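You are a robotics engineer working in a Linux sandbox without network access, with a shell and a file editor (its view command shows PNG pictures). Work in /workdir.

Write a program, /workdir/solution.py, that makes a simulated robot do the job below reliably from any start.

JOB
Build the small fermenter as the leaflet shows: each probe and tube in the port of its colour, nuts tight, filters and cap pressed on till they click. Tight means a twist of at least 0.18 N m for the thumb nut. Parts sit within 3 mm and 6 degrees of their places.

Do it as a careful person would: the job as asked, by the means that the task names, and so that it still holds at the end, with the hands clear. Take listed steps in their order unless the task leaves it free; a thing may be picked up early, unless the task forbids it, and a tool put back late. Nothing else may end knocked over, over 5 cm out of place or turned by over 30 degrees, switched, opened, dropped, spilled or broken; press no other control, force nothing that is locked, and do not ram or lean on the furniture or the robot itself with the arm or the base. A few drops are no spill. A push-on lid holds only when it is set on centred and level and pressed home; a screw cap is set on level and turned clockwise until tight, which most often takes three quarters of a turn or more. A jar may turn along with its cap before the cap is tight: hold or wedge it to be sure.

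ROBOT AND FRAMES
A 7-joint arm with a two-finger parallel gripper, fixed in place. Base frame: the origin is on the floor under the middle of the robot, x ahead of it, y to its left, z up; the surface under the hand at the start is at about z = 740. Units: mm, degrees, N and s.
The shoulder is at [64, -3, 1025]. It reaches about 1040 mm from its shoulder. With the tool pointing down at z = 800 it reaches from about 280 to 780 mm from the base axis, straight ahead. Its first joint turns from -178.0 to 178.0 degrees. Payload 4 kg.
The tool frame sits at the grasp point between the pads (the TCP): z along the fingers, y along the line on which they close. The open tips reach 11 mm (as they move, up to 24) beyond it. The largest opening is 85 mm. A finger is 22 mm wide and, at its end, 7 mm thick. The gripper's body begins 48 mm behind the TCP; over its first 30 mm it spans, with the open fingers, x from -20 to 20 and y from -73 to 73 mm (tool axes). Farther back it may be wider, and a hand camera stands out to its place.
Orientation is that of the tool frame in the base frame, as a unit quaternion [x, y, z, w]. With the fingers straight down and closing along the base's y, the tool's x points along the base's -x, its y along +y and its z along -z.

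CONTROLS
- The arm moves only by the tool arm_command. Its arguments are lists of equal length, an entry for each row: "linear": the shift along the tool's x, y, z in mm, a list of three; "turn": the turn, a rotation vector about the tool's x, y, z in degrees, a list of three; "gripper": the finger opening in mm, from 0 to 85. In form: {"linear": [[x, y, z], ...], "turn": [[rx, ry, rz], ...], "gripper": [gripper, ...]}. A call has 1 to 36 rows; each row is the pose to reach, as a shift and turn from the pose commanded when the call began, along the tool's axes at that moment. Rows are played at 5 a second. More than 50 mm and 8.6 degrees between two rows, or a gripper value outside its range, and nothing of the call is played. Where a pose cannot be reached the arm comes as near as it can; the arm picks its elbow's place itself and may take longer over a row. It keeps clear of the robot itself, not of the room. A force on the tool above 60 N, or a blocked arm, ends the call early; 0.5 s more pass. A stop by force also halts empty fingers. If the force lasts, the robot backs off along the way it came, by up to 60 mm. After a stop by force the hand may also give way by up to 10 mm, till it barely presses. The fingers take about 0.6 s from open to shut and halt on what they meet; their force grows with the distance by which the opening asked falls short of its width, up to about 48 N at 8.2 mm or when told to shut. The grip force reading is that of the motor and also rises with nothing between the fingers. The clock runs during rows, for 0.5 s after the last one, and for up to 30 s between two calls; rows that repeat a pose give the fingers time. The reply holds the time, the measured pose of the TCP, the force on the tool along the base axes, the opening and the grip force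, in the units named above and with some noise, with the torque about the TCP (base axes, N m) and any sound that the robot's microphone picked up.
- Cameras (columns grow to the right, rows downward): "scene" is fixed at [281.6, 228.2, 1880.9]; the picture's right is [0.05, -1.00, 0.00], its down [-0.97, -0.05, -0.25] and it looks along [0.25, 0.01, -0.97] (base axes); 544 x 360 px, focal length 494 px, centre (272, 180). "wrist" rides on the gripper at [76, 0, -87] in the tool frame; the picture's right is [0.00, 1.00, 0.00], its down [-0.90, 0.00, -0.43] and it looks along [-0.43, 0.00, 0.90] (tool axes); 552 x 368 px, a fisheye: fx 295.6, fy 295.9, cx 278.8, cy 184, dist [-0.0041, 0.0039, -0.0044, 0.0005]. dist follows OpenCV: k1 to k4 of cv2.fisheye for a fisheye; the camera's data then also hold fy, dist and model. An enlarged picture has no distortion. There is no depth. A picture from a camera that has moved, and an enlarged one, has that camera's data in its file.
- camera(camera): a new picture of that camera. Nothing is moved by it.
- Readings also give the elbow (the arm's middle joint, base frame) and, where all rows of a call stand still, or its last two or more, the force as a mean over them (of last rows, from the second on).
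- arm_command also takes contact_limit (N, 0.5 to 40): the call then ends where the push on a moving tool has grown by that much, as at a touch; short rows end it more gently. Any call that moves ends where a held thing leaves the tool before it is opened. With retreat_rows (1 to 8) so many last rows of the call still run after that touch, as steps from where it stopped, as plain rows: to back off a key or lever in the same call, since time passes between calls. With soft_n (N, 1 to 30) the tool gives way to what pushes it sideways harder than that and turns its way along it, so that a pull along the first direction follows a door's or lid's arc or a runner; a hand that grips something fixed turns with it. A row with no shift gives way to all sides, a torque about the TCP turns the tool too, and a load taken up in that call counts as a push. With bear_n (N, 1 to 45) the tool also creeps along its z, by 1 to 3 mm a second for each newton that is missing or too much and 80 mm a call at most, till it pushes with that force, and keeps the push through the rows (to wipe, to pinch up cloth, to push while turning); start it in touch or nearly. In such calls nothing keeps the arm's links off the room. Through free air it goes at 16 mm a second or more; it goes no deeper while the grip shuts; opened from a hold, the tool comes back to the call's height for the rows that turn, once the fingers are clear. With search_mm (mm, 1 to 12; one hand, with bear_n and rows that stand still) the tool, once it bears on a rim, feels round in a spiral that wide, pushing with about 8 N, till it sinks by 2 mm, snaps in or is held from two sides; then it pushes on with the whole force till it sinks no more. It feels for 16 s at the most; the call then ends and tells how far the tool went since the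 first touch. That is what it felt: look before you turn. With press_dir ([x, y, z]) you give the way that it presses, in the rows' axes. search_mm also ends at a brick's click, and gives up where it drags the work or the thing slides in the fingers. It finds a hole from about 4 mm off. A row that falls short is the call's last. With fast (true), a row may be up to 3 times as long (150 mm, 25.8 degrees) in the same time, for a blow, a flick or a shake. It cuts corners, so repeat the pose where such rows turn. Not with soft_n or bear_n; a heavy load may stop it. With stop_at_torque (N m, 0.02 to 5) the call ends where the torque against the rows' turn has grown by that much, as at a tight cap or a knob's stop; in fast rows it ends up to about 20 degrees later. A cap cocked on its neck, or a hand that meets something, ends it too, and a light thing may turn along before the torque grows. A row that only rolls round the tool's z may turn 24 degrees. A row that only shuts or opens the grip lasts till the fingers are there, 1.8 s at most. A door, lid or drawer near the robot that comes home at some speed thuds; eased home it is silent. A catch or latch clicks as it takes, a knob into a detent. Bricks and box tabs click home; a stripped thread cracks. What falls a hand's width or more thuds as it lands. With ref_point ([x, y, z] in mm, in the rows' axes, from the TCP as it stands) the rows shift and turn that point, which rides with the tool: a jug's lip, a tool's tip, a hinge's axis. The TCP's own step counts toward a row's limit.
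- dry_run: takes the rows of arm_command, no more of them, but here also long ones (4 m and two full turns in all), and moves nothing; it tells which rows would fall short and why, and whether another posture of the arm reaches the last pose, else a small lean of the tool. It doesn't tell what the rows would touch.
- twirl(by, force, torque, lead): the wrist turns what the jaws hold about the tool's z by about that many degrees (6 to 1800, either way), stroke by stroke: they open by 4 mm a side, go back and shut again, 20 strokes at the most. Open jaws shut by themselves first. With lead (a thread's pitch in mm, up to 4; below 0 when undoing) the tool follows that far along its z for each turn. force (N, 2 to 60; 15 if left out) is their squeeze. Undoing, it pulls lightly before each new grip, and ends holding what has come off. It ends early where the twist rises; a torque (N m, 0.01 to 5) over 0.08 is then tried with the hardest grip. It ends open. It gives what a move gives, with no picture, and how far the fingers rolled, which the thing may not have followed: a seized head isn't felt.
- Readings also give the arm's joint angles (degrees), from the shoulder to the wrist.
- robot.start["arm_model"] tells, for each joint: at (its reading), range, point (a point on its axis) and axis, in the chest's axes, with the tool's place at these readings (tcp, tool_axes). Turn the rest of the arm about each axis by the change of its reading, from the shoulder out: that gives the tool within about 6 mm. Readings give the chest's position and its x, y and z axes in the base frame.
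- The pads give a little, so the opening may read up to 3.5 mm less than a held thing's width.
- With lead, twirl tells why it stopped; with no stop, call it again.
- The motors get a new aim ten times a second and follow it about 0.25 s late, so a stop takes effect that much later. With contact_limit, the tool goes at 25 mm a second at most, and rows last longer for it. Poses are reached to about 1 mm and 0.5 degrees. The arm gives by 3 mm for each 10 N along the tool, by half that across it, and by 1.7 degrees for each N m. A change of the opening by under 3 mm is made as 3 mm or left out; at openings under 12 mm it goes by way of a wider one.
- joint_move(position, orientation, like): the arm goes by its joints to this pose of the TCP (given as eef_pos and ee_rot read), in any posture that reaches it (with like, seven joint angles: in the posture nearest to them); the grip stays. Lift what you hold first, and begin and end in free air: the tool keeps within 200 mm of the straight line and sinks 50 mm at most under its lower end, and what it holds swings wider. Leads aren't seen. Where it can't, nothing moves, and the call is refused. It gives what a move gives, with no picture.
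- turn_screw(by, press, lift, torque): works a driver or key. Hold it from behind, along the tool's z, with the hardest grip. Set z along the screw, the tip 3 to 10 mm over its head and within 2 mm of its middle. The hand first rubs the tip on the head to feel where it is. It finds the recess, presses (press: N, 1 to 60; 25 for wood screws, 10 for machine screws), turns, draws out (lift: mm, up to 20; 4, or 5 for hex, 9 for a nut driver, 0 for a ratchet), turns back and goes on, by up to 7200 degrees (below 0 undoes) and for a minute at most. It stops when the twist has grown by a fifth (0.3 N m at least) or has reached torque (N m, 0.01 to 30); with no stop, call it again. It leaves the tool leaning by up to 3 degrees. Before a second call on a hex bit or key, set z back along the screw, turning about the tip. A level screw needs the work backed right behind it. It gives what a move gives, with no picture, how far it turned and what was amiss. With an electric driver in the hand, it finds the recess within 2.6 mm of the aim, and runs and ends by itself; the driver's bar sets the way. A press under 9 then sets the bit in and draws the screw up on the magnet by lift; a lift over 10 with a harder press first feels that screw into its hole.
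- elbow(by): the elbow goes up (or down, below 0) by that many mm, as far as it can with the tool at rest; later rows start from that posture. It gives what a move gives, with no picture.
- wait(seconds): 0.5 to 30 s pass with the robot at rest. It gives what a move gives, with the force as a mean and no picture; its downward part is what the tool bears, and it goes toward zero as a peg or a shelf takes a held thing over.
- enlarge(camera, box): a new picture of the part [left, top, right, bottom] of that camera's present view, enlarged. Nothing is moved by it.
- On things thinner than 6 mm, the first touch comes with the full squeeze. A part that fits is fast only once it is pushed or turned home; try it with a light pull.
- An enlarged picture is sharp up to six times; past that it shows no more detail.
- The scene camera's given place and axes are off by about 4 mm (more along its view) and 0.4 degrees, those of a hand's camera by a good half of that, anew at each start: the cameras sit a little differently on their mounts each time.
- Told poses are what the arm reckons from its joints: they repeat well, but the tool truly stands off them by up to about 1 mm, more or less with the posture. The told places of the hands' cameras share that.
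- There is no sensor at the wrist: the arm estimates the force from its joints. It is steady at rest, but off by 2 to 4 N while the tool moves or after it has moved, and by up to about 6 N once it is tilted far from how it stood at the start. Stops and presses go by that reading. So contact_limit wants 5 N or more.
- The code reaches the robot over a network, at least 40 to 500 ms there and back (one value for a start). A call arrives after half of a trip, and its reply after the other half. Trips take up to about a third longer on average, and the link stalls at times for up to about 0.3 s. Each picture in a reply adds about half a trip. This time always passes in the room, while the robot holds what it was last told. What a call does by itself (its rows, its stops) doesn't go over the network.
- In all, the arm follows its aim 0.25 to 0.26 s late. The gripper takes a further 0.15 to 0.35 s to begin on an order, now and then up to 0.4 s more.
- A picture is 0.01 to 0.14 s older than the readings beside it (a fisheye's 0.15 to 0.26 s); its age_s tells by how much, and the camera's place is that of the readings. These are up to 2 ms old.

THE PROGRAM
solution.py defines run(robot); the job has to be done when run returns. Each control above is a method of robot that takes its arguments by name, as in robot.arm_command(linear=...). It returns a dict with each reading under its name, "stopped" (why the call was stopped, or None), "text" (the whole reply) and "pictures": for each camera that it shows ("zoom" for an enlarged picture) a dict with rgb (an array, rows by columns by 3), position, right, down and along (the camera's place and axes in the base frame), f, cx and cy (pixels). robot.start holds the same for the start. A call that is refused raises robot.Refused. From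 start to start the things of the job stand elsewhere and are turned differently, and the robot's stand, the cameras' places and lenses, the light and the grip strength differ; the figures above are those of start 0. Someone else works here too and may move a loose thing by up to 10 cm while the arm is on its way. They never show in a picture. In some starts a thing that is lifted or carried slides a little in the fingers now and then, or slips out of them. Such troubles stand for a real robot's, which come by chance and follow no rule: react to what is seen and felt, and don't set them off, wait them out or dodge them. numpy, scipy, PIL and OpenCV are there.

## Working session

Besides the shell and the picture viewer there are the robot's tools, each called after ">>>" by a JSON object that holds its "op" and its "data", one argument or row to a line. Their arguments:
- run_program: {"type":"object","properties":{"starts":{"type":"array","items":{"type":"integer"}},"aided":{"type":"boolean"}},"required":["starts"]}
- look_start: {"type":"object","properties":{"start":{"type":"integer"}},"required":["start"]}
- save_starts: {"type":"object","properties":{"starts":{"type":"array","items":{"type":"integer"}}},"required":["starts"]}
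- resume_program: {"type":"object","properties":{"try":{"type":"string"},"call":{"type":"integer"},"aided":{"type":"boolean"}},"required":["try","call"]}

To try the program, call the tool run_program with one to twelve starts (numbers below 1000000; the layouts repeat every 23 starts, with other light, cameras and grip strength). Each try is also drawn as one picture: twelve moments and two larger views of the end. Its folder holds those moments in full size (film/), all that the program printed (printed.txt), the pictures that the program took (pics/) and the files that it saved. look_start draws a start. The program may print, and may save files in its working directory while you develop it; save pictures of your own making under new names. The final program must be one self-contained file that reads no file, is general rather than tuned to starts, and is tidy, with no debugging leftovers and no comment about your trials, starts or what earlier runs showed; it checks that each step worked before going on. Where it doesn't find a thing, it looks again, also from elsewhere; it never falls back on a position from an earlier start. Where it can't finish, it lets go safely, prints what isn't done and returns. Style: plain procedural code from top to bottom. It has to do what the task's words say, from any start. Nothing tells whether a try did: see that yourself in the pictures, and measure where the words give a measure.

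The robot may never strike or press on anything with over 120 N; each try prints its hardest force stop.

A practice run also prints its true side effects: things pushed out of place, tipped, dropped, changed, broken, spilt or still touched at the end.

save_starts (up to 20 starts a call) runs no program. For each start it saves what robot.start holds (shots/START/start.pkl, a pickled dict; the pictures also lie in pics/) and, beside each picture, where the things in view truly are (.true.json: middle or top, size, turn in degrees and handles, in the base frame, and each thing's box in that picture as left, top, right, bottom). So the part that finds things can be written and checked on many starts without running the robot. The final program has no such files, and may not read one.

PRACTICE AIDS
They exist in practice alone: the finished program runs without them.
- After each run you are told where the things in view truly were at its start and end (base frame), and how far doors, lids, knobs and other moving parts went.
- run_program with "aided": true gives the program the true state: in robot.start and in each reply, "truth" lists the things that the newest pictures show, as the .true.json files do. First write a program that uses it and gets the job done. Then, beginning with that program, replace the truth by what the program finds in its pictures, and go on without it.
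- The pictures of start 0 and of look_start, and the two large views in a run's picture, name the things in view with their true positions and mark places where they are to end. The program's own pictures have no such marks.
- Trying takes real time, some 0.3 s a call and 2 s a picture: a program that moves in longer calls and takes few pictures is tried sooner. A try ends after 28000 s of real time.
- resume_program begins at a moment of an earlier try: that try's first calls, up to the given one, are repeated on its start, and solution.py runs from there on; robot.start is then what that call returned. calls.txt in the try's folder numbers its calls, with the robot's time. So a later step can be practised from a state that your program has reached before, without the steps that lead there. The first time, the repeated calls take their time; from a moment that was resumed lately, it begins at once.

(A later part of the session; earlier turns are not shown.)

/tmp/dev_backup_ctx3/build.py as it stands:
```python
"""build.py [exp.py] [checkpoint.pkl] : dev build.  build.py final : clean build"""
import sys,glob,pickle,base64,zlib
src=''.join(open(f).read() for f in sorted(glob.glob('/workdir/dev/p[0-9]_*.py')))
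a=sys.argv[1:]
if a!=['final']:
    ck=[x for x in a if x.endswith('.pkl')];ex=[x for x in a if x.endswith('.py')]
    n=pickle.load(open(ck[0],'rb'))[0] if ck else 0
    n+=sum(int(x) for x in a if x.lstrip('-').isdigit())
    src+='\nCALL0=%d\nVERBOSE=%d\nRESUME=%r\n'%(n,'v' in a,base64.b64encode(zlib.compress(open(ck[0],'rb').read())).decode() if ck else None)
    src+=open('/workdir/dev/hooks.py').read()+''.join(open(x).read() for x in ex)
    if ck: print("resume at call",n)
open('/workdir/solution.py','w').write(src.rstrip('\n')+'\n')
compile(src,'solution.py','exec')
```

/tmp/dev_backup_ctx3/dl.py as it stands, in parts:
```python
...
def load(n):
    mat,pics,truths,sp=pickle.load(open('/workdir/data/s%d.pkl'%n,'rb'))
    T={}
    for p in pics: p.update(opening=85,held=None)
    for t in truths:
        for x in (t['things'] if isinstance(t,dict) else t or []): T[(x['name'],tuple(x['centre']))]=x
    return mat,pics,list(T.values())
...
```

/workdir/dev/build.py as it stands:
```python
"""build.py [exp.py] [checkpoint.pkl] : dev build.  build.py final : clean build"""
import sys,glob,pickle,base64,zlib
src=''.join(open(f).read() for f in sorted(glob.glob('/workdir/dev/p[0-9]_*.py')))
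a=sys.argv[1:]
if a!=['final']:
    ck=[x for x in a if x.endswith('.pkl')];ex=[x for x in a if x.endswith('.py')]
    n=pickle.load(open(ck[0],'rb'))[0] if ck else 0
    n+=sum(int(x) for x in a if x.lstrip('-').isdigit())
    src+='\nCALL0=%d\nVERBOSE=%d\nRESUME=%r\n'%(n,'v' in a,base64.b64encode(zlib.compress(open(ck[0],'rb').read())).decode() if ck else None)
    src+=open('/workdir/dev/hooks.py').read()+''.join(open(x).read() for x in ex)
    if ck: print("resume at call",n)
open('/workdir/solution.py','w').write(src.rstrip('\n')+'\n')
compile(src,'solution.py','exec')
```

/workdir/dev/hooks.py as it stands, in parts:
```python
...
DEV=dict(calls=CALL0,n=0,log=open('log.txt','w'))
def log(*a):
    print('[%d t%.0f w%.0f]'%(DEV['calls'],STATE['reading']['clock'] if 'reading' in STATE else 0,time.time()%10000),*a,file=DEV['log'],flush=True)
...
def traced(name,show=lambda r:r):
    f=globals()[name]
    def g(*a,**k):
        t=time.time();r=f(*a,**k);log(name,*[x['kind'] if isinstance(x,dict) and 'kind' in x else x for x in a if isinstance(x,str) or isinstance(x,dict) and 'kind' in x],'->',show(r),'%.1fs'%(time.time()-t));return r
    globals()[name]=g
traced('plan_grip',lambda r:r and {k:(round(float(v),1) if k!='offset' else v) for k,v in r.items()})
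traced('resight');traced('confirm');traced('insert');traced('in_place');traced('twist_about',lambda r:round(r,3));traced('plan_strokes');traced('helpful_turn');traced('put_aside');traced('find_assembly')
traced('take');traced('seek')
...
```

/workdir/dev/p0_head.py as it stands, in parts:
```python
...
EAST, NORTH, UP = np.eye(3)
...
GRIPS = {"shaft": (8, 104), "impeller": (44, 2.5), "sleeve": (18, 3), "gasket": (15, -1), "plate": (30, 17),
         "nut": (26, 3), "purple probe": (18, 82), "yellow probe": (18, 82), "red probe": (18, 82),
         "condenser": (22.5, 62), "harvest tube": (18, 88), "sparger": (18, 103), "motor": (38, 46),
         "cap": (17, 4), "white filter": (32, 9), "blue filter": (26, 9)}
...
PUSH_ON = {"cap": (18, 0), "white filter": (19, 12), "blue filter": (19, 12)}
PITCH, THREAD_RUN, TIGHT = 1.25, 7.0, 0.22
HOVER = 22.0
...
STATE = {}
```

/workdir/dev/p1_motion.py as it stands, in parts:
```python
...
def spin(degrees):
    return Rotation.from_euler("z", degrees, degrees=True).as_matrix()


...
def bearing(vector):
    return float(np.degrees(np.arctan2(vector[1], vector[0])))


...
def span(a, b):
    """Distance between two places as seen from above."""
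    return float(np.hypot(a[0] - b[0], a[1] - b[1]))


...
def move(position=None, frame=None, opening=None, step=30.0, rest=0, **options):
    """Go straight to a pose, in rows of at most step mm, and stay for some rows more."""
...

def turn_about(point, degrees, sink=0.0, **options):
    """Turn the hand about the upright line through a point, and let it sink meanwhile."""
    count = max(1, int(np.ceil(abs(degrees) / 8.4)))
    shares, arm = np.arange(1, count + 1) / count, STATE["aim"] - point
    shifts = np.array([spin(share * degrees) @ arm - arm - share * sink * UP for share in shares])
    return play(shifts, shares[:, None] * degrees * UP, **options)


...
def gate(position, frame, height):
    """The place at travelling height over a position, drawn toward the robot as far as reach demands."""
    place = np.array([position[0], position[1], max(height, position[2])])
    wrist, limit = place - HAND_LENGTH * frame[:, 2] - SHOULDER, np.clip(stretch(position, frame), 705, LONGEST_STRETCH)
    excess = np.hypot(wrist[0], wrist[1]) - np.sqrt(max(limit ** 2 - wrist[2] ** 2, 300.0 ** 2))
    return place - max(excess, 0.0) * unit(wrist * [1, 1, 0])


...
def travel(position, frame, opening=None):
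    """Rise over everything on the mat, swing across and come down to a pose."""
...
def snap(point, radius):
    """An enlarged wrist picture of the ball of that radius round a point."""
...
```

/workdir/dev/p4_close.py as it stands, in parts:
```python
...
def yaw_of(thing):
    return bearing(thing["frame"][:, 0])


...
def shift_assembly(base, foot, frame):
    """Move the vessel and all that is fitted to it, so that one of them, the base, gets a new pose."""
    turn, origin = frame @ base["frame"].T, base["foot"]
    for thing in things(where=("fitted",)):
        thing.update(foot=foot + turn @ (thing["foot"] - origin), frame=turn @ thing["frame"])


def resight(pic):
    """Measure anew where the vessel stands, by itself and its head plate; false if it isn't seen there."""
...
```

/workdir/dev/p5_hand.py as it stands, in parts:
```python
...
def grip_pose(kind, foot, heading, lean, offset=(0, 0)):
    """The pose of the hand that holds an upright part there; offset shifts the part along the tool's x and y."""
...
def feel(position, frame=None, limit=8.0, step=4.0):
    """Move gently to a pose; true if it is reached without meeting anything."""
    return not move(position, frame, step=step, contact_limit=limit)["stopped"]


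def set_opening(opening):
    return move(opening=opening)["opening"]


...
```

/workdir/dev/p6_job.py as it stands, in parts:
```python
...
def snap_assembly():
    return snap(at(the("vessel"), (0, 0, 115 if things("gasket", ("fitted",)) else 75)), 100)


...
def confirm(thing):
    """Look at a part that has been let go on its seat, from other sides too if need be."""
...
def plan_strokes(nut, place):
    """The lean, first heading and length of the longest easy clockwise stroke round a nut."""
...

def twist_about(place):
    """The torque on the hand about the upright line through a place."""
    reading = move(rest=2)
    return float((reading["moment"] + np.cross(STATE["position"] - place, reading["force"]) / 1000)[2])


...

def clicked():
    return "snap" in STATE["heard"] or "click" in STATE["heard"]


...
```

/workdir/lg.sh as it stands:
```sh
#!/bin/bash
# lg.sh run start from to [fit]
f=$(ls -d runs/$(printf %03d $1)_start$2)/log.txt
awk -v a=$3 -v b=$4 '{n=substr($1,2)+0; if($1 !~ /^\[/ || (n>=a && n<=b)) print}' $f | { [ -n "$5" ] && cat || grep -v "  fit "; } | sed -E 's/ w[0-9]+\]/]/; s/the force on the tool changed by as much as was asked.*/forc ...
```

```bash
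cd /workdir; python - <<'E'
import re
def sub(f,a,b):
    s=open(f).read();assert s.count(a)==1,(f,a,s.count(a));open(f,'w').write(s.replace(a,b))
sub('dev/p4_close.py','turn, origin = frame @ base["frame"].T, base["foot"]','turn, origin = spin(bearing(frame[:, 0]) - yaw_of(base)), base["foot"]')
sub('dev/p1_motion.py','''def turn_about(point, degrees, sink=0.0, **options):
    """Turn the hand about the upright line through a point, and let it sink meanwhile."""
    count = max(1, int(np.ceil(abs(degrees) / 8.4)))''','''def turn_about(point, degrees, sink=0.0, pace=8.4, **options):
    """Turn the hand about the upright line through a point, pace degrees a row, and let it sink meanwhile."""
    count = max(1, int(np.ceil(abs(degrees) / pace)))''')
s=open('dev/p6_job.py').read()
a=s.index('def twist_about');b=s.index('def clicked')
s=s[:a]+'''def turn_nut(place, lean, heading, stroke, pace, torque):
    """One stroke on a nut, from and back to a heading; returns how far the hand turned before the twist stopped it."""
    width = GRIPS["nut"][0]
    set_opening(width - 10)
    stopped = turn_about(place, -stroke, PITCH * stroke / 360, pace, stop_at_torque=torque)["stopped"]
    turned = (heading - bearing(STATE["aim_frame"][:, 0]) + 20) % 360 - 20
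    if stopped:
        turn_about(place, -15)
    set_opening(width + 8)
    behind = turned + (15 if stopped else 0)
    move(*grip_pose("nut", place - PITCH * behind / 360 * UP, heading - behind, lean))
    turn_about(place, behind, -PITCH * behind / 360, pace)
    return turned


def tighten(nut):
    """Turn a nut down stroke by stroke, until three strokes in a row are soon stopped by its twist."""
    width, low = GRIPS["nut"]
    lean, heading, stroke = plan_strokes(nut, nut["foot"] + (1 - low) * UP)
    position, frame = grip_pose("nut", nut["foot"] + 20 * UP, heading - stroke / 2, lean)
    travel(gate(position, frame, position[2]), frame, opening=width + 8)
    if not resight(snap_assembly()):
        raise RuntimeError("the vessel was not seen before a nut was turned")
    place = nut["foot"] + (1.4 - low) * UP
    if not feel(*grip_pose("nut", place, heading - stroke / 2, lean)):
        move(*grip_pose("nut", place, heading - stroke / 2, lean))
    turn_about(place, stroke / 2)
    total, resisted = 0.0, 0
    while resisted < 3 and total < 1.7 * 360 * THREAD_RUN / PITCH:
        turned = turn_nut(place, lean, heading, stroke, 8.4 if lean or resisted else 23.0, TIGHT)
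        resisted = resisted + 1 if turned < min(50, stroke - 5) else 0
        total += max(turned, 60)
    turn_about(place, -stroke / 2)
    move(gate(STATE["aim"], STATE["aim_frame"], STATE["aim"][2] + 35), step=10.0, rest=1)
    nut["foot"] = nut["foot"] - THREAD_RUN * UP
    if resisted < 3 or not confirm(nut):
        raise RuntimeError("a nut did not come tight on the head plate")


'''+s[b:]
open('dev/p6_job.py','w').write(s)
sub('dev/p0_head.py','1.25, 7.0, 0.22','1.25, 7.0, 0.25')
sub('dev/hooks.py',"traced('twist_about',lambda r:round(r,3));","")
E
cat > dev/xn.py <<'E'
_turn_nut=turn_nut
DEV.update(k=0,res=0,first=None)
def nut_truth(place):
    snap(place,40)
    t=DEV.get('truth');t=t['things'] if isinstance(t,dict) else t or []
    return [(x['centre'],x.get('turn'),{k:v for k,v in x.items() if k not in('name','centre','turn','box','size')}) for x in t if 'nut' in x['name'] and span(x['centre'],place)<10]
def turn_nut(place,lean,heading,stroke,pace,torque):
    if DEV['first'] is None: DEV['first']=place
    if span(DEV['first'],place)>10:
        r=_turn_nut(place,lean,heading,stroke,pace,torque);log('stroke',round(r),'pace',pace);return r
    if DEV['k']==0:
        for tq in (0.06,0.1,0.14,0.18):
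            log('free',tq,round(_turn_nut(place,lean,heading,min(stroke,100),8.4,tq)),nut_truth(place))
    DEV['k']+=1
    r=_turn_nut(place,lean,heading,stroke,pace,torque);log('stroke',round(r),'pace',pace,nut_truth(place))
    DEV['res']=DEV['res']+1 if r<50 else 0
    if DEV['res']==3:
        for tq in (0.3,0.35,0.4,0.5):
            log('tight',tq,round(_turn_nut(place,lean,heading,min(stroke,50),8.4,tq)),nut_truth(place))
    return r
E
python dev/build.py dev/xn.py; python - <<'E'
import pickle
q=pickle.load(open('/workdir/runs/023_start1/q219.pkl','rb'));t=q['truth'];print(type(t));print([x for x in (t['things'] if isinstance(t,dict) else t) if 'nut' in x['name']][:1])
E
```

```text
<class 'list'>
[{'name': 'thumb nut', 'centre': [630.0, 240.0, 875.0], 'size': [26.0, 26.0, 15.0], 'yaw': -142.0, 'tilt': 0, 'foot_top_z': [867.0, 882.0]}]
```

>>> {"op": "run_program", "data": {
  "starts": [0,1,2,5,6,11],
  "aided": true
}}

```text
start 0: the program ran to its end; ended at 1381 s after 802 calls; force stops 0; side effects: none; picture: runs/024_start0/film.png
truly, at the start (base frame, mm): fermenter vessel middle [603.0, 162.0, 808.0], turned -96.0 degrees; stirrer shaft middle [669.0, -58.0, 812.0], turned -92.0 degrees; impeller middle [421.0, 414.0, 749.0], turned 115.0 degrees; impeller middle [579.0, -166.0, 749.0], turned -56.0 degrees; spacer sleeve middle [412.0, 135.0, 750.0], turned -161.0 degrees; gasket ring middle [557.0, -37.0, 754.0], turned -96.0 degrees; head plate middle [619.0, 414.0, 756.0], turned 38.0 degrees; air sparger middle [720.0, 12.0, 811.0], turned -92.0 degrees; harvest tube middle [670.0, -10.0, 803.0], turned -92.0 degrees; acidity probe middle [717.0, -35.0, 801.0], turned -92.0 degrees; oxygen probe middle [716.0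, -83.0, 801.0], turned -92.0 degrees; temperature probe middle [715.0, -131.0, 801.0], turned -92.0 degrees; exhaust condenser middle [667.0, -106.0, 793.0], turned -92.0 degrees; stirrer motor middle [632.0, 705.0, 776.0], turned 111.0 degrees; thumb nut middle [398.0, 190.0, 747.0], turned 23.0 degrees; thumb nut middle [480.0, 622.0, 747.0], turned 14.0 degrees
truly, at the end (base frame, mm): fermenter vessel middle [603.0, 161.0, 808.0], turned -96.0 degrees; head plate middle [604.0, 161.0, 866.0], turned -96.0 degrees; air sparger middle [587.0, 194.0, 831.0], turned 99.0 degrees; harvest tube middle [582.0, 130.0, 839.0], turned -72.0 degrees; acidity probe middle [568.0, 164.0, 847.0], turned 49.0 degrees; oxygen probe middle [620.0, 127.0, 847.0], turned -72.0 degrees; temperature probe middle [626.0, 191.0, 847.0], turned -1.0 degrees; exhaust condenser middle [640.0, 157.0, 883.0], turned -61.0 degrees; stirrer motor middle [604.0, 160.0, 897.0], turned 21.0 degrees; thumb nut middle [552.0, 111.0, 867.0], turned -25.0 degrees; thumb nut middle [563.0, 221.0, 867.0], turned -44.0 degrees; air filter middle [589.0, 195.0, 901.0], turned -95.0 degrees; exhaust filter middle [640.0, 157.0, 935.0], turned 39.0 degrees; tube cap middle [582.0, 131.0, 897.0], turned -69.0 degrees

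start 1: the program ran to its end; ended at 1539 s after 882 calls; force stops 0; side effects: none; picture: runs/024_start1/film.png
truly, at the start (base frame, mm): fermenter vessel middle [593.0, 179.0, 808.0], turned 99.0 degrees; stirrer shaft middle [690.0, -128.0, 812.0], turned -95.0 degrees; impeller middle [432.0, 305.0, 749.0], turned -60.0 degrees; impeller middle [423.0, 150.0, 749.0], turned 142.0 degrees; spacer sleeve middle [459.0, 36.0, 750.0], turned 81.0 degrees; gasket ring middle [483.0, -87.0, 754.0], turned -91.0 degrees; head plate middle [652.0, 420.0, 756.0], turned -85.0 degrees; air sparger middle [745.0, -61.0, 811.0], turned -95.0 degrees; harvest tube middle [694.0, -80.0, 803.0], turned -95.0 degrees; acidity probe middle [740.0, -108.0, 801.0], turned -95.0 degrees; oxygen probe middle [736.0, -156.0, 801.0], turned -95.0 degrees; temperature probe middle [732.0, -204.0, 801.0], turned -95.0 degrees; exhaust condenser middle [686.0, -176.0, 793.0], turned -95.0 degrees; stirrer motor middle [735.0, 239.0, 776.0], turned -3.0 degrees; thumb nut middle [326.0, 176.0, 747.0], turned 179.0 degrees; thumb nut middle [361.0, 351.0, 747.0], turned 109.0 degrees
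truly, at the end (base frame, mm): fermenter vessel middle [593.0, 179.0, 808.0], turned 99.0 degrees; head plate middle [593.0, 180.0, 866.0], turned 99.0 degrees; air sparger middle [616.0, 152.0, 831.0], turned -124.0 degrees; harvest tube middle [606.0, 214.0, 839.0], turned -96.0 degrees; acidity probe middle [629.0, 186.0, 847.0], turned -134.0 degrees; oxygen probe middle [570.0, 209.0, 847.0], turned 38.0 degrees; temperature probe middle [580.0, 145.0, 847.0], turned 125.0 degrees; exhaust condenser middle [557.0, 175.0, 883.0], turned -24.0 degrees; stirrer motor middle [593.0, 181.0, 897.0], turned -13.0 degrees; thumb nut middle [630.0, 241.0, 867.0], turned -167.0 degrees; thumb nut middle [522.0, 169.0, 867.0], turned 64.0 degrees; thumb nut middle [647.0, 132.0, 867.0], turned -26.0 degrees; air filter middle [616.0, 150.0, 902.0], turned -22.0 degrees; exhaust filter middle [557.0, 175.0, 935.0], turned -122.0 degrees; tube cap middle [607.0, 215.0, 897.0], turned 73.0 degrees
Stopped, as the blue filter did not click. Not done: blue filter.

start 2: the program ran to its end; ended at 1551 s after 828 calls; force stops 0; side effects: none; picture: runs/024_start2/film.png
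truly, at the start (base frame, mm): fermenter vessel middle [674.0, 175.0, 808.0], turned -97.0 degrees; stirrer shaft middle [727.0, -78.0, 812.0], turned -94.0 degrees; impeller middle [513.0, 336.0, 749.0], turned -174.0 degrees; impeller middle [420.0, 314.0, 749.0], turned 88.0 degrees; spacer sleeve middle [483.0, -106.0, 750.0], turned -16.0 degrees; gasket ring middle [590.0, -22.0, 754.0], turned -97.0 degrees; head plate middle [678.0, 495.0, 756.0], turned -177.0 degrees; air sparger middle [781.0, -10.0, 811.0], turned -94.0 degrees; harvest tube middle [730.0, -30.0, 803.0], turned -94.0 degrees; acidity probe middle [777.0, -57.0, 801.0], turned -94.0 degrees; oxygen probe middle [774.0, -105.0, 801.0], turned -94.0 degrees; temperature probe middle [770.0, -153.0, 801.0], turned -94.0 degrees; exhaust condenser middle [724.0, -126.0, 793.0], turned -94.0 degrees; stirrer motor middle [328.0, 399.0, 776.0], turned 123.0 degrees; thumb nut middle [453.0, 382.0, 747.0], turned 1.0 degrees; thumb nut middle [477.0, 196.0, 747.0], turned -149.0 degrees
truly, at the end (base frame, mm): fermenter vessel middle [673.0, 175.0, 808.0], turned -97.0 degrees; head plate middle [673.0, 174.0, 866.0], turned -98.0 degrees; air sparger middle [658.0, 208.0, 831.0], turned -84.0 degrees; harvest tube middle [651.0, 145.0, 839.0], turned -44.0 degrees; acidity probe middle [636.0, 179.0, 847.0], turned -143.0 degrees; oxygen probe middle [688.0, 140.0, 847.0], turned -74.0 degrees; temperature probe middle [696.0, 204.0, 847.0], turned -24.0 degrees; exhaust condenser middle [710.0, 170.0, 883.0], turned -54.0 degrees; stirrer motor middle [673.0, 175.0, 897.0], turned 83.0 degrees; thumb nut middle [745.0, 166.0, 867.0], turned -58.0 degrees; thumb nut middle [621.0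, 126.0, 867.0], turned 160.0 degrees; thumb nut middle [634.0, 235.0, 867.0], turned -34.0 degrees; air filter middle [659.0, 209.0, 901.0], turned 148.0 degrees; exhaust filter middle [710.0, 170.0, 935.0], turned 14.0 degrees; tube cap middle [650.0, 145.0, 897.0], turned -54.0 degrees

start 5: the program ran to its end; ended at 1524 s after 823 calls; force stops 0; side effects: none; picture: runs/024_start5/film.png
truly, at the start (base frame, mm): fermenter vessel middle [646.0, 224.0, 808.0], turned -79.0 degrees; stirrer shaft middle [691.0, -42.0, 812.0], turned -99.0 degrees; impeller middle [443.0, 158.0, 749.0], turned 52.0 degrees; impeller middle [366.0, 212.0, 749.0], turned 7.0 degrees; spacer sleeve middle [427.0, 319.0, 750.0], turned 97.0 degrees; gasket ring middle [545.0, -67.0, 754.0], turned -57.0 degrees; head plate middle [650.0, 433.0, 756.0], turned -84.0 degrees; air sparger middle [751.0, 20.0, 811.0], turned -99.0 degrees; harvest tube middle [698.0, 5.0, 803.0], turned -99.0 degrees; acidity probe middle [742.0, -26.0, 801.0], turned -99.0 degrees; oxygen probe middle [735.0, -74.0, 801.0], turned -99.0 degrees; temperature probe middle [727.0, -121.0, 801.0], turned -99.0 degrees; exhaust condenser middle [683.0, -90.0, 793.0], turned -99.0 degrees; stirrer motor middle [506.0, 483.0, 776.0], turned 59.0 degrees; thumb nut middle [563.0, 89.0, 747.0], turned -26.0 degrees; thumb nut middle [648.0, 688.0, 747.0], turned 101.0 degrees
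truly, at the end (base frame, mm): fermenter vessel middle [646.0, 224.0, 808.0], turned -79.0 degrees; head plate middle [646.0, 223.0, 866.0], turned -79.0 degrees; air sparger middle [621.0, 251.0, 831.0], turned -110.0 degrees; harvest tube middle [634.0, 188.0, 839.0], turned -99.0 degrees; acidity probe middle [611.0, 216.0, 847.0], turned -109.0 degrees; oxygen probe middle [670.0, 196.0, 847.0], turned 170.0 degrees; temperature probe middle [658.0, 258.0, 847.0], turned -8.0 degrees; exhaust condenser middle [683.0, 231.0, 883.0], turned -60.0 degrees; stirrer motor middle [647.0, 223.0, 897.0], turned 19.0 degrees; thumb nut middle [611.0, 161.0, 867.0], turned -32.0 degrees; thumb nut middle [590.0, 269.0, 867.0], turned -37.0 degrees; thumb nut middle [717.0, 238.0, 867.0], turned -109.0 degrees; air filter middle [623.0, 251.0, 901.0], turned 12.0 degrees; exhaust filter middle [683.0, 231.0, 935.0], turned -166.0 degrees; tube cap middle [635.0, 189.0, 897.0], turned 25.0 degrees

start 6: the program ran to its end; ended at 1429 s after 838 calls; force stops 0; side effects: none; picture: runs/024_start6/film.png
truly, at the start (base frame, mm): fermenter vessel middle [620.0, 212.0, 808.0], turned -4.0 degrees; stirrer shaft middle [704.0, -118.0, 812.0], turned -91.0 degrees; impeller middle [467.0, 486.0, 749.0], turned -1.0 degrees; impeller middle [706.0, 39.0, 749.0], turned -72.0 degrees; spacer sleeve middle [791.0, 40.0, 750.0], turned -58.0 degrees; gasket ring middle [573.0, -58.0, 754.0], turned -105.0 degrees; head plate middle [704.0, 407.0, 756.0], turned -86.0 degrees; air sparger middle [755.0, -48.0, 811.0], turned -91.0 degrees; harvest tube middle [705.0, -70.0, 803.0], turned -91.0 degrees; acidity probe middle [753.0, -95.0,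 801.0], turned -91.0 degrees; oxygen probe middle [752.0, -143.0, 801.0], turned -91.0 degrees; temperature probe middle [751.0, -191.0, 801.0], turned -91.0 degrees; exhaust condenser middle [703.0, -166.0, 793.0], turned -91.0 degrees; stirrer motor middle [658.0, 599.0, 776.0], turned 86.0 degrees; thumb nut middle [747.0, 230.0, 747.0], turned -40.0 degrees; thumb nut middle [378.0, 171.0, 747.0], turned -75.0 degrees
truly, at the end (base frame, mm): fermenter vessel middle [620.0, 212.0, 808.0], turned -5.0 degrees; head plate middle [620.0, 212.0, 866.0], turned -5.0 degrees; air sparger middle [588.0, 197.0, 831.0], turned -49.0 degrees; harvest tube middle [651.0, 192.0, 839.0], turned -141.0 degrees; acidity probe middle [617.0, 176.0, 847.0], turned 29.0 degrees; oxygen probe middle [655.0, 228.0, 847.0], turned -28.0 degrees; temperature probe middle [591.0, 233.0, 847.0], turned -71.0 degrees; exhaust condenser middle [624.0, 249.0, 883.0], turned -91.0 degrees; stirrer motor middle [620.0, 212.0, 897.0], turned 126.0 degrees; thumb nut middle [626.0, 283.0, 867.0], turned 1.0 degrees; thumb nut middle [671.0, 161.0, 867.0], turned -155.0 degrees; thumb nut middle [561.0, 170.0, 867.0], turned -36.0 degrees; air filter middle [586.0, 197.0, 901.0], turned -55.0 degrees; exhaust filter middle [624.0, 249.0, 935.0], turned -89.0 degrees; tube cap middle [650.0, 191.0, 897.0], turned -143.0 degrees

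start 11: the program ran to its end; ended at 1613 s after 943 calls; force stops 0; side effects: none; picture: runs/024_start11/film.png
truly, at the start (base frame, mm): fermenter vessel middle [714.0, 197.0, 808.0], turned 91.0 degrees; stirrer shaft middle [710.0, -95.0, 812.0], turned -96.0 degrees; impeller middle [633.0, 31.0, 749.0], turned -90.0 degrees; impeller middle [525.0, -148.0, 749.0], turned 89.0 degrees; spacer sleeve middle [560.0, 339.0, 750.0], turned -152.0 degrees; gasket ring middle [515.0, 4.0, 754.0], turned -79.0 degrees; head plate middle [706.0, 403.0, 756.0], turned -98.0 degrees; air sparger middle [767.0, -29.0, 811.0], turned -96.0 degrees; harvest tube middle [715.0, -47.0, 803.0], turned -96.0 degrees; acidity probe middle [760.0, -76.0, 801.0], turned -96.0 degrees; oxygen probe middle [755.0, -124.0, 801.0], turned -96.0 degrees; temperature probe middle [750.0, -171.0, 801.0], turned -96.0 degrees; exhaust condenser middle [705.0, -142.0, 793.0], turned -96.0 degrees; stirrer motor middle [555.0, 610.0, 776.0], turned -44.0 degrees; thumb nut middle [595.0, 263.0, 747.0], turned 9.0 degrees; thumb nut middle [522.0, 490.0, 747.0], turned 116.0 degrees
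truly, at the end (base frame, mm): fermenter vessel middle [712.0, 197.0, 808.0], turned 91.0 degrees; head plate middle [712.0, 198.0, 866.0], turned 91.0 degrees; air sparger middle [730.0, 166.0, 831.0], turned -120.0 degrees; harvest tube middle [729.0, 229.0, 839.0], turned -67.0 degrees; acidity probe middle [748.0, 198.0, 847.0], turned -115.0 degrees; oxygen probe middle [692.0, 229.0, 847.0], turned 34.0 degrees; temperature probe middle [693.0, 165.0, 847.0], turned -17.0 degrees; exhaust condenser middle [675.0, 197.0, 883.0], turned -56.0 degrees; stirrer motor middle [712.0, 197.0, 897.0], turned -94.0 degrees; thumb nut middle [640.0, 196.0, 867.0], turned -17.0 degrees; thumb nut middle [760.0, 143.0, 867.0], turned 84.0 degrees; thumb nut middle [758.0, 253.0, 867.0], turned 36.0 degrees; air filter middle [731.0, 166.0, 901.0], turned 88.0 degrees; exhaust filter middle [675.0, 197.0, 935.0], turned 26.0 degrees; tube cap middle [730.0, 230.0, 897.0], turned -112.0 degrees
```

```bash
cd /workdir; for s in 0 1 2 5 6 11; do echo "== $s $(head -1 runs/024_start$s/log.txt | cut -c1-22) $(tail -1 runs/024_start$s/log.txt)"; done; python - <<'E'
import re
for s in (0,1,2,5,6,11):
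    out=[]
    for l in open('/workdir/runs/024_start%d/log.txt'%s):
        if '==== step' in l and 'nut' in l: out.append('\n  NUT')
        if 'plan_strokes' in l: out.append(re.sub(r'(\.\d)\d+',r'\1',l.split('-> ')[1].rsplit(' ',1)[0]))
        m=re.search(r'\] (free|tight) ([\d.]+) (-?\d+)',l);y=re.search(r"'yaw': (-?\d+)",l)
        if m: out.append('%s%s:%s%s'%(m.group(1)[0],m.group(2),m.group(3),'(y%s)'%y.group(1) if y else ''))
        m=re.search(r'\] stroke (-?\d+)',l)
        if m: out.append(m.group(1)+('(y%s)'%y.group(1) if y else ''))
    print(s,' '.join(out))
E
```

```text
== 0 [3 t10 w1625] REFUSED  [800 t1381 w3444] END
== 1 [27 t40 w1651]   fit f [880 t1539 w3696] END
== 2 [27 t44 w1668]   fit f [828 t1551 w3669] END
== 5 [3 t7 w1624] REFUSED j [820 t1524 w3672] END
== 6 [28 t44 w1668]   fit f [838 t1429 w3530] END
== 11 [28 t41 w1652]   fit f [943 t1613 w3844] END
0 
  NUT (0, 152.7, 265) f0.06:1(y-14) f0.1:100(y-114) f0.14:7(y-135) f0.18:100(y126) 265(y-139) 265(y-41) 265(y53) 265(y146) 265(y-119) 265(y-24) 265(y71) 90(y-21) 9(y-25) 2(y-24) 2(y-24) t0.3:13(y-25) t0.35:13(y-25) t0.4:15(y-25) t0.5:17(y-25) 
  NUT (0, 154.0, 265) 265 265 265 265 187 265 40 265 265 56 19 1 1 
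  NUT (0, 163.6, 265) 265 265 265 265 265 265 265 265 47 2 11
1 
  NUT (0, 162.8, 265) f0.06:6(y-163) f0.1:4(y178) f0.14:100(y78) f0.18:100(y-22) 265(y72) 265(y167) 265(y-97) 265(y-1) 265(y94) 265(y-172) 265(y-77) 74(y-151) 4(y-163) 5(y-166) 5(y-166) t0.3:20(y-166) t0.35:17(y-166) t0.4:16(y-166) t0.5:17(y-167) 
  NUT (0, 160.0, 265) 113 265 265 265 265 265 265 265 177 14 1 0 
  NUT (0, 152.6, 265) 265 265 265 265 265 265 265 265 51 2 1 3
2 
  NUT (0, 152.6, 265) f0.06:40(y135) f0.1:6(y114) f0.14:100(y14) f0.18:100(y-86) 265(y9) 265(y104) 265(y-160) 265(y-66) 265(y27) 265(y106) 265(y-158) 28(y165) 2(y163) 4(y163) t0.3:6(y162) t0.35:5(y161) t0.4:7(y160) t0.5:11(y160) 
  NUT (12, 88.6, 135) 135 135 135 135 135 135 135 135 135 135 95 135 135 135 135 135 38 1 9 
  NUT (0, 162.2, 265) 265 265 265 265 265 265 265 265 54 2 1 1
5 
  NUT (0, 156.2, 265) f0.06:100(y-108) f0.1:36(y-159) f0.14:100(y101) f0.18:100(y2) 265(y96) 265(y-170) 265(y-74) 265(y23) 265(y118) 265(y-148) 230(y-21) 2(y-23) 2(y-22) 1(y-22) t0.3:14(y-32) t0.35:8(y-32) t0.4:28(y-32) t0.5:4(y-32) 
  NUT (9, 99.7, 145) 145 145 145 145 145 145 145 145 145 145 145 145 145 145 145 4 4 13 
  NUT (0, 166.8, 265) 265 265 265 265 265 265 265 265 63 9 8 10
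6 
  NUT (0, 154.7, 265) f0.06:1(y-151) f0.1:3(y-169) f0.14:16(y161) f0.18:100(y61) 265(y156) 265(y-109) 265(y-14) 265(y82) 265(y177) 265(y-89) 21(y-126) 265(y-32) 116(y-153) 0(y-153) 1(y-153) 0(y-153) t0.3:1(y-154) t0.35:2(y-154) t0.4:6(y-150) t0.5:50(y-155) 
  NUT (0, 166.4, 265) 265 265 265 265 265 265 265 265 18 10 9 
  NUT (0, 158.7, 265) 265 265 265 212 265 71 265 265 265 0 1 1
11 
  NUT (21, 79.9, 105) f0.06:100 f0.1:58 f0.14:100 f0.18:100 105 105 105 105 105 105 105 105 105 105 54 105 105 101 105 73 82 0 0 1 t0.3:2 t0.35:3 t0.4:50 t0.5:50 
  NUT (0, 158.7, 265) 265 265 265 265 265 265 265 265 58 11 12 11 
  NUT (15, 81.6, 125) 125 125 125 84 125 125 125 121 125 125 125 125 42 125 125 125 125 79 5 1 1
```

```bash
cd /workdir; grep -n "==== step 1[678]" runs/024_start1/log.txt | cut -c1-60; n=$(grep "==== step 18" runs/024_start1/log.txt | sed 's/\[//; s/ .*//'); ./lg.sh 24 1 $n 999 fit | cut -c1-160 | head -70
```

```text
462:[730 t1332 w3268] ==== step 16 cap
484:[767 t1386 w3369] ==== step 17 white filter
506:[804 t1436 w3461] ==== step 18 blue filter
[804 t1436] == checkpoint 17
[804 t1436] ==== step 18 blue filter
[804 t1436] plan_grip blue filter -> {'cost': 0.9, 'lean': 6.0, 'offset': (0, 0), 'take': 50.0, 'give': 310.0, 'fall': 0.0}
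[809 t1444] fit f809_157 [465.19 503.77 740. ] d [-1.55 -1.38 0. ] tilt [0. 0.] yaw 0.0 s 0.77
[811 t1445] {'cl': 8.0} pos [465.7 504.2 773.9] F [0.0, -0.7, -0.6] M [0.11, -0.04, 0.12] op 40.3 
[814 t1452] take blue filter -> True
[818 t1459] fit f818_158 [614.54 151.31 919.03] d [-0.31 0.03 -0.06] tilt [ 0.51 -0.47] yaw -99.7 s 0.62
[818 t1459] fit f818_159 [614.55 151.34 919.08] d [0.02 0.02 0.05] tilt [ 0.5 -0.6] yaw -99.7 s 0.62
[818 t1459] check_load -> (True, array([-4.51, 0.22, 34.08]), array([ 6.45, -0.03, -56.94]))
[819 t1459] fit f819_160 [592.39 179.39 740. ] d [ 0.59 -0.83 0. ] tilt [0. 0.] yaw 9.6 s 0.67
[819 t1459] resight -> True
[821 t1462] {'cl': 9.0} pos [616.2 150.5 923.3] F [-1.3, -0.1, 3.3] M [-0.05, 0.06, 0.23] op 25.6 
[821 t1464] insert -> True
[824 t1467] fit f824_161 [592.5 179.41 740. ] d [0.1 0.02 0. ] tilt [0. 0.] yaw 9.5 s 0.65
[824 t1467] resight -> True
[825 t1467] fit f825_162 [616.12 150.92 889. ] d [0.09 0.05 0. ] tilt [0. 0.] yaw -100.2 s 0.71
[825 t1467] in_place blue filter -> True
[825 t1467] confirm blue filter -> True
[830 t1474] fit f830_163 [592.15 179.76 740. ] d [-0.34 0.35 0. ] tilt [0. 0.] yaw 9.3 s 0.62
[830 t1474] resight -> True
[832 t1475] {'cl': 8.0} pos [616.2 151.2 932.7] F [-1.1, -0.1, 2.4] M [-0.1, -0.18, 0.2] op 12.0 
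[847 t1495] fit f847_164 [592.04 179.8 740. ] d [-0.11 0.04 0. ] tilt [0. 0.] yaw 9.1 s 0.63
[847 t1495] resight -> True
[849 t1496] {'cl': 8.0} pos [615.9 150.8 932.8] F [-0.9, 0.1, 2.7] M [-0.03, -0.1, 0.27] op 12.0 
[864 t1516] fit f864_165 [592.43 179.45 740. ] d [ 0.39 -0.35 0. ] tilt [0. 0.] yaw 9.7 s 0.63
[864 t1516] resight -> True
[866 t1518] {'cl': 8.0} pos [616.2 151. 932.8] F [-0.8, -0.7, 2.9] M [0.03, -0.1, 0.17] op 12.0 
[880 t1539] END
```

```bash
cd /workdir; for s in 0 1 2 5 6 11; do echo "== $s"; n=$(grep "==== step 16" runs/024_start$s/log.txt | sed 's/\[//; s/ .*//'); ./lg.sh 24 $s $n 999 | grep -i "heard\|snap\|click\|plan_grip" | sed 's/M \[[^]]*\]//; s/.offset.*take/take/' | cut -c1-150; done; echo; grep -ih "heard" runs/024_*/log.txt | sed 's/.*heard/heard/' | cut -c1-60 | sort | uniq -c
```

```text
== 0
[706 t1239] plan_grip cap -> {'cost': 2.9, 'lean': -8.0, take': 10.0, 'give': 50.0, 'fall': 0.0}
[729 t1276] {'cl': 16.0} pos [581.5 129.6 916.7] F [0.2, 0.1, 0.9]  op 16.8 heard: snap
[733 t1281] plan_grip white filter -> {'cost': 3.3, 'lean': 25.0, take': 50.0, 'give': 10.0, 'fall': 0.0}
[775 t1338] {} pos [640.1 157.5 965.3] F [-3.6, -1.3, 21.7]  op 12.4 heard: snap
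[776 t1342] plan_grip blue filter -> {'cost': 1.0, 'lean': 6.0, take': 50.0, 'give': 300.0, 'fall': 0.0}
[793 t1370] {'cl': 9.0} pos [587.4 195. 922.3] F [0.0, 0.6, 0.1]  op 25.6 heard: snap | stopped in row 5: force
== 1
[730 t1332] plan_grip cap -> {'cost': 2.1, 'lean': -8.0, take': 10.0, 'give': 60.0, 'fall': 0.0}
[766 t1382] {} pos [607.1 214.1 929.3] F [-5.1, -2.4, 21.4]  op 0.0 heard: snap
[767 t1386] plan_grip white filter -> {'cost': 0.1, 'lean': 0.0, take': 40.0, 'give': 10.0, 'fall': 0.0}
[803 t1432] {} pos [555.6 174.6 965.5] F [-5.6, -1.7, 24.4]  op 11.5 heard: snap
[804 t1436] plan_grip blue filter -> {'cost': 0.9, 'lean': 6.0, take': 50.0, 'give': 310.0, 'fall': 0.0}
== 2
[715 t1374] plan_grip cap -> {'cost': 0.5, 'lean': 0.0, take': 30.0, 'give': 50.0, 'fall': 0.0}
[748 t1422] {} pos [651. 145.8 929.4] F [0.5, -0.6, 14.2]  op 0.0 heard: snap
[749 t1426] plan_grip white filter -> {'cost': 1.2, 'lean': 10.0, take': 40.0, 'give': 0.0, 'fall': 0.0}
[787 t1481] {} pos [718.8 172.7 967.1] F [-0.3, 0.1, 24.3]  op 12.2 heard: snap
[788 t1485] plan_grip blue filter -> {'cost': 1.0, 'lean': 6.0, take': 40.0, 'give': 300.0, 'fall': 0.0}
[824 t1541] {} pos [659.5 208.8 931.2] F [-4.4, 0.6, 22.4]  op 12.9 heard: snap
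== 5
[720 t1373] plan_grip cap -> {'cost': 0.6, 'lean': 0.0, take': 30.0, 'give': 70.0, 'fall': 0.0}
[737 t1399] {'cl': 9.0} pos [635.1 187.7 916.6] F [-0.8, 0.1, 1.3]  op 16.8 heard: snap
[741 t1404] plan_grip white filter -> {'cost': 0.5, 'lean': 6.0, take': 60.0, 'give': 10.0, 'fall': 0.0}
[777 t1455] {} pos [690.6 232.6 967.2] F [-2.5, -2.5, 20.8]  op 12.4 heard: snap
[778 t1459] plan_grip blue filter -> {'cost': 0.9, 'lean': 6.0, take': 50.0, 'give': 320.0, 'fall': 0.0}
[816 t1514] {} pos [623. 252. 931.1] F [-5.4, -0.4, 25.9]  op 12.4 heard: snap
== 6
[717 t1253] plan_grip cap -> {'cost': 0.7, 'lean': 0.0, take': 340.0, 'give': 330.0, 'fall': 0.0}
[751 t1302] {} pos [649.9 190.7 930.2] F [-2.7, -2.3, 16.7]  op 0.0 heard: snap
[752 t1306] plan_grip white filter -> {'cost': 0.3, 'lean': 3.0, take': 60.0, 'give': 80.0, 'fall': 0.0}
[787 t1355] {} pos [623.4 248.2 966. ] F [-2.3, -3.3, 20.8]  op 12.3 heard: snap
[788 t1359] plan_grip blue filter -> {'cost': 0.6, 'lean': 6.0, take': 50.0, 'give': 20.0, 'fall': 0.0}
[834 t1419] {} pos [587.6 196. 931.7] F [-0.4, -2.1, 18.6]  op 11.7 heard: snap
== 11
[829 t1444] plan_grip cap -> {'cost': 4.0, 'lean': 15.0, take': 60.0, 'give': 60.0, 'fall': 0.0}
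[863 t1495] {} pos [734.7 232.1 931.3] F [-3.0, -1.7, 13.7]  op 0.0 heard: snap
[864 t1498] plan_grip white filter -> {'cost': 0.3, 'lean': 3.0, take': 40.0, 'give': 0.0, 'fall': 0.0}
[900 t1544] {} pos [683.4 199.1 966.5] F [-3.9, -1.3, 21.1]  op 12.4 heard: snap
[901 t1548] plan_grip blue filter -> {'cost': 4.7, 'lean': 15.0, take': 40.0, 'give': 310.0, 'fall': 0.0}
[939 t1603] {} pos [738.6 164.5 932.3] F [-4.9, -1.4, 24.3]  op 11.5 heard: snap

     16 heard: snap
      1 heard: snap | stopped in row 5: the force on the tool change
```

View /workdir/runs/024_start1/film.png

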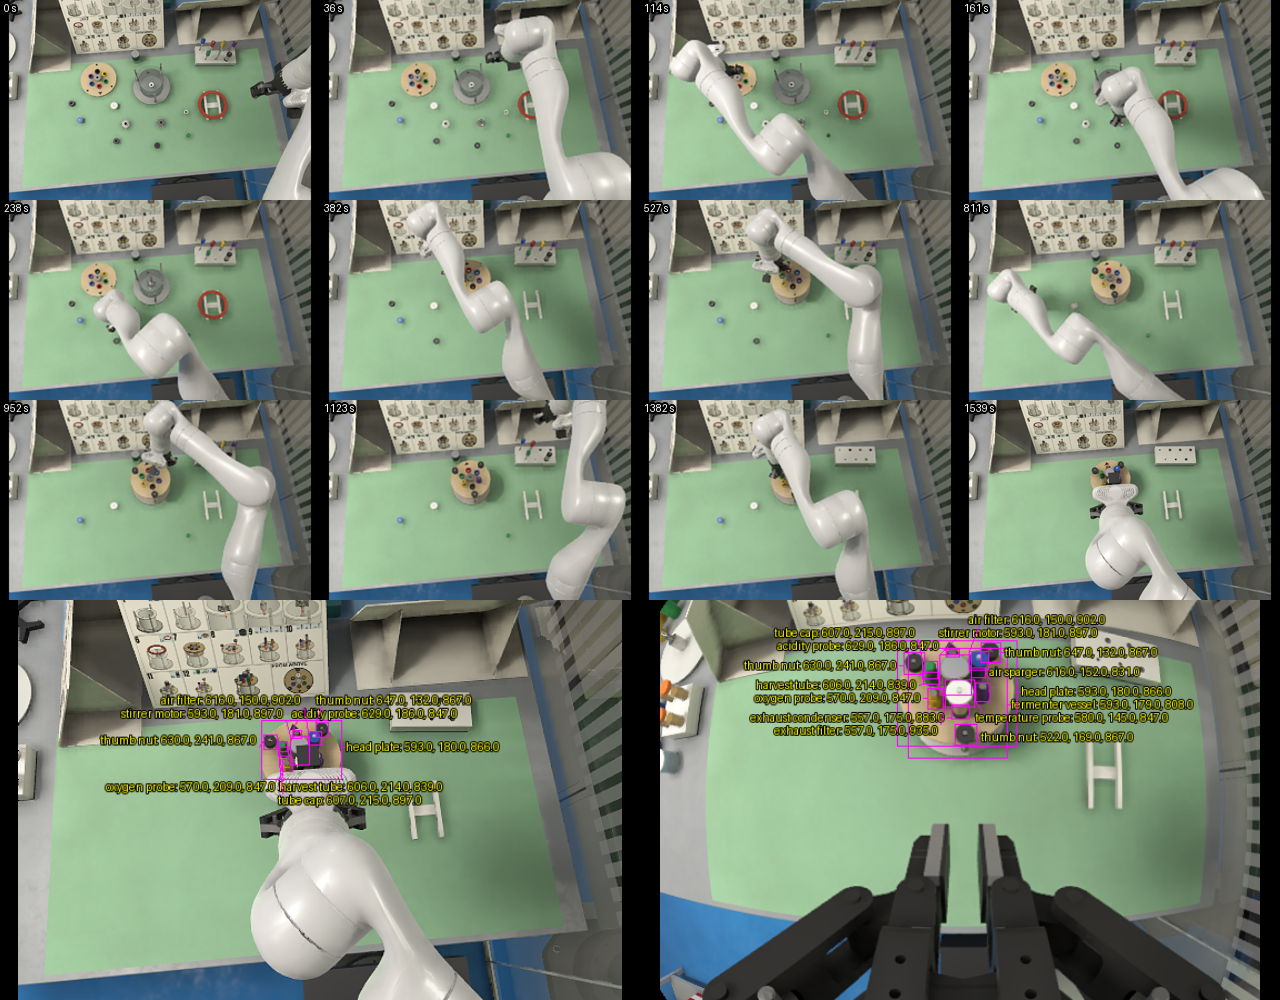

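```bash
cd /workdir; grep -c . runs/024_start1/calls.txt; grep -n REFUSED runs/024_start1/log.txt | cut -c1-80; sed -n '800,812p' runs/024_start1/calls.txt | tr '\n' ';'
```

```text
880
375:[633 t1135 w3058] REFUSED joint_move it found no way there; nothing moved
430:[699 t1274 w3201] REFUSED joint_move it found no way there; nothing moved
800 1429.6 s arm_command;801 1430.8 s arm_command;802 1432.0 s arm_command;803 1433.2 s arm_command;804 1435.8 s arm_command;805 1437.8 s arm_command;806 1440.2 s joint_move;807 1441.8 s arm_command;808 1444.0 s arm_command;809 1444.1 s enlarge;810 1445.4 s arm_command;811 1447.0 s arm_command;812 1448.0 s arm_command;
```

```bash
cd /workdir; python dev/build.py runs/024_start1/ck_17.pkl v
```

```text
resume at call 804
```

>>> {"op": "resume_program", "data": {
  "try": "024_start1",
  "call": 804,
  "aided": true
}}

```text
start 1: the program ran to its end; ended at 1541 s after 82 calls; force stops 0; side effects: none; picture: runs/025_start1/film.png
truly, at the start (base frame, mm): fermenter vessel middle [593.0, 179.0, 808.0], turned 99.0 degrees; stirrer shaft middle [690.0, -128.0, 812.0], turned -95.0 degrees; impeller middle [432.0, 305.0, 749.0], turned -60.0 degrees; impeller middle [423.0, 150.0, 749.0], turned 142.0 degrees; spacer sleeve middle [459.0, 36.0, 750.0], turned 81.0 degrees; gasket ring middle [483.0, -87.0, 754.0], turned -91.0 degrees; head plate middle [652.0, 420.0, 756.0], turned -85.0 degrees; air sparger middle [745.0, -61.0, 811.0], turned -95.0 degrees; harvest tube middle [694.0, -80.0, 803.0], turned -95.0 degrees; acidity probe middle [740.0, -108.0, 801.0], turned -95.0 degrees; oxygen probe middle [736.0, -156.0, 801.0], turned -95.0 degrees; temperature probe middle [732.0, -204.0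, 801.0], turned -95.0 degrees; exhaust condenser middle [686.0, -176.0, 793.0], turned -95.0 degrees; stirrer motor middle [735.0, 239.0, 776.0], turned -3.0 degrees; thumb nut middle [326.0, 176.0, 747.0], turned 179.0 degrees; thumb nut middle [361.0, 351.0, 747.0], turned 109.0 degrees
truly, at the end (base frame, mm): fermenter vessel middle [593.0, 179.0, 808.0], turned 99.0 degrees; head plate middle [593.0, 180.0, 866.0], turned 99.0 degrees; air sparger middle [616.0, 152.0, 831.0], turned -124.0 degrees; harvest tube middle [606.0, 214.0, 839.0], turned -96.0 degrees; acidity probe middle [629.0, 186.0, 847.0], turned -134.0 degrees; oxygen probe middle [570.0, 209.0, 847.0], turned 38.0 degrees; temperature probe middle [580.0, 145.0, 847.0], turned 125.0 degrees; exhaust condenser middle [556.0, 175.0, 883.0], turned -25.0 degrees; stirrer motor middle [593.0, 181.0, 897.0], turned -13.0 degrees; thumb nut middle [630.0, 241.0, 867.0], turned -167.0 degrees; thumb nut middle [522.0, 169.0, 867.0], turned 64.0 degrees; thumb nut middle [647.0, 132.0, 867.0], turned -26.0 degrees; air filter middle [616.0, 150.0, 902.0], turned -22.0 degrees; exhaust filter middle [556.0, 175.0, 935.0], turned -122.0 degrees; tube cap middle [607.0, 214.0, 897.0], turned 72.0 degrees
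Stopped, as the blue filter did not click. Not done: blue filter.
```

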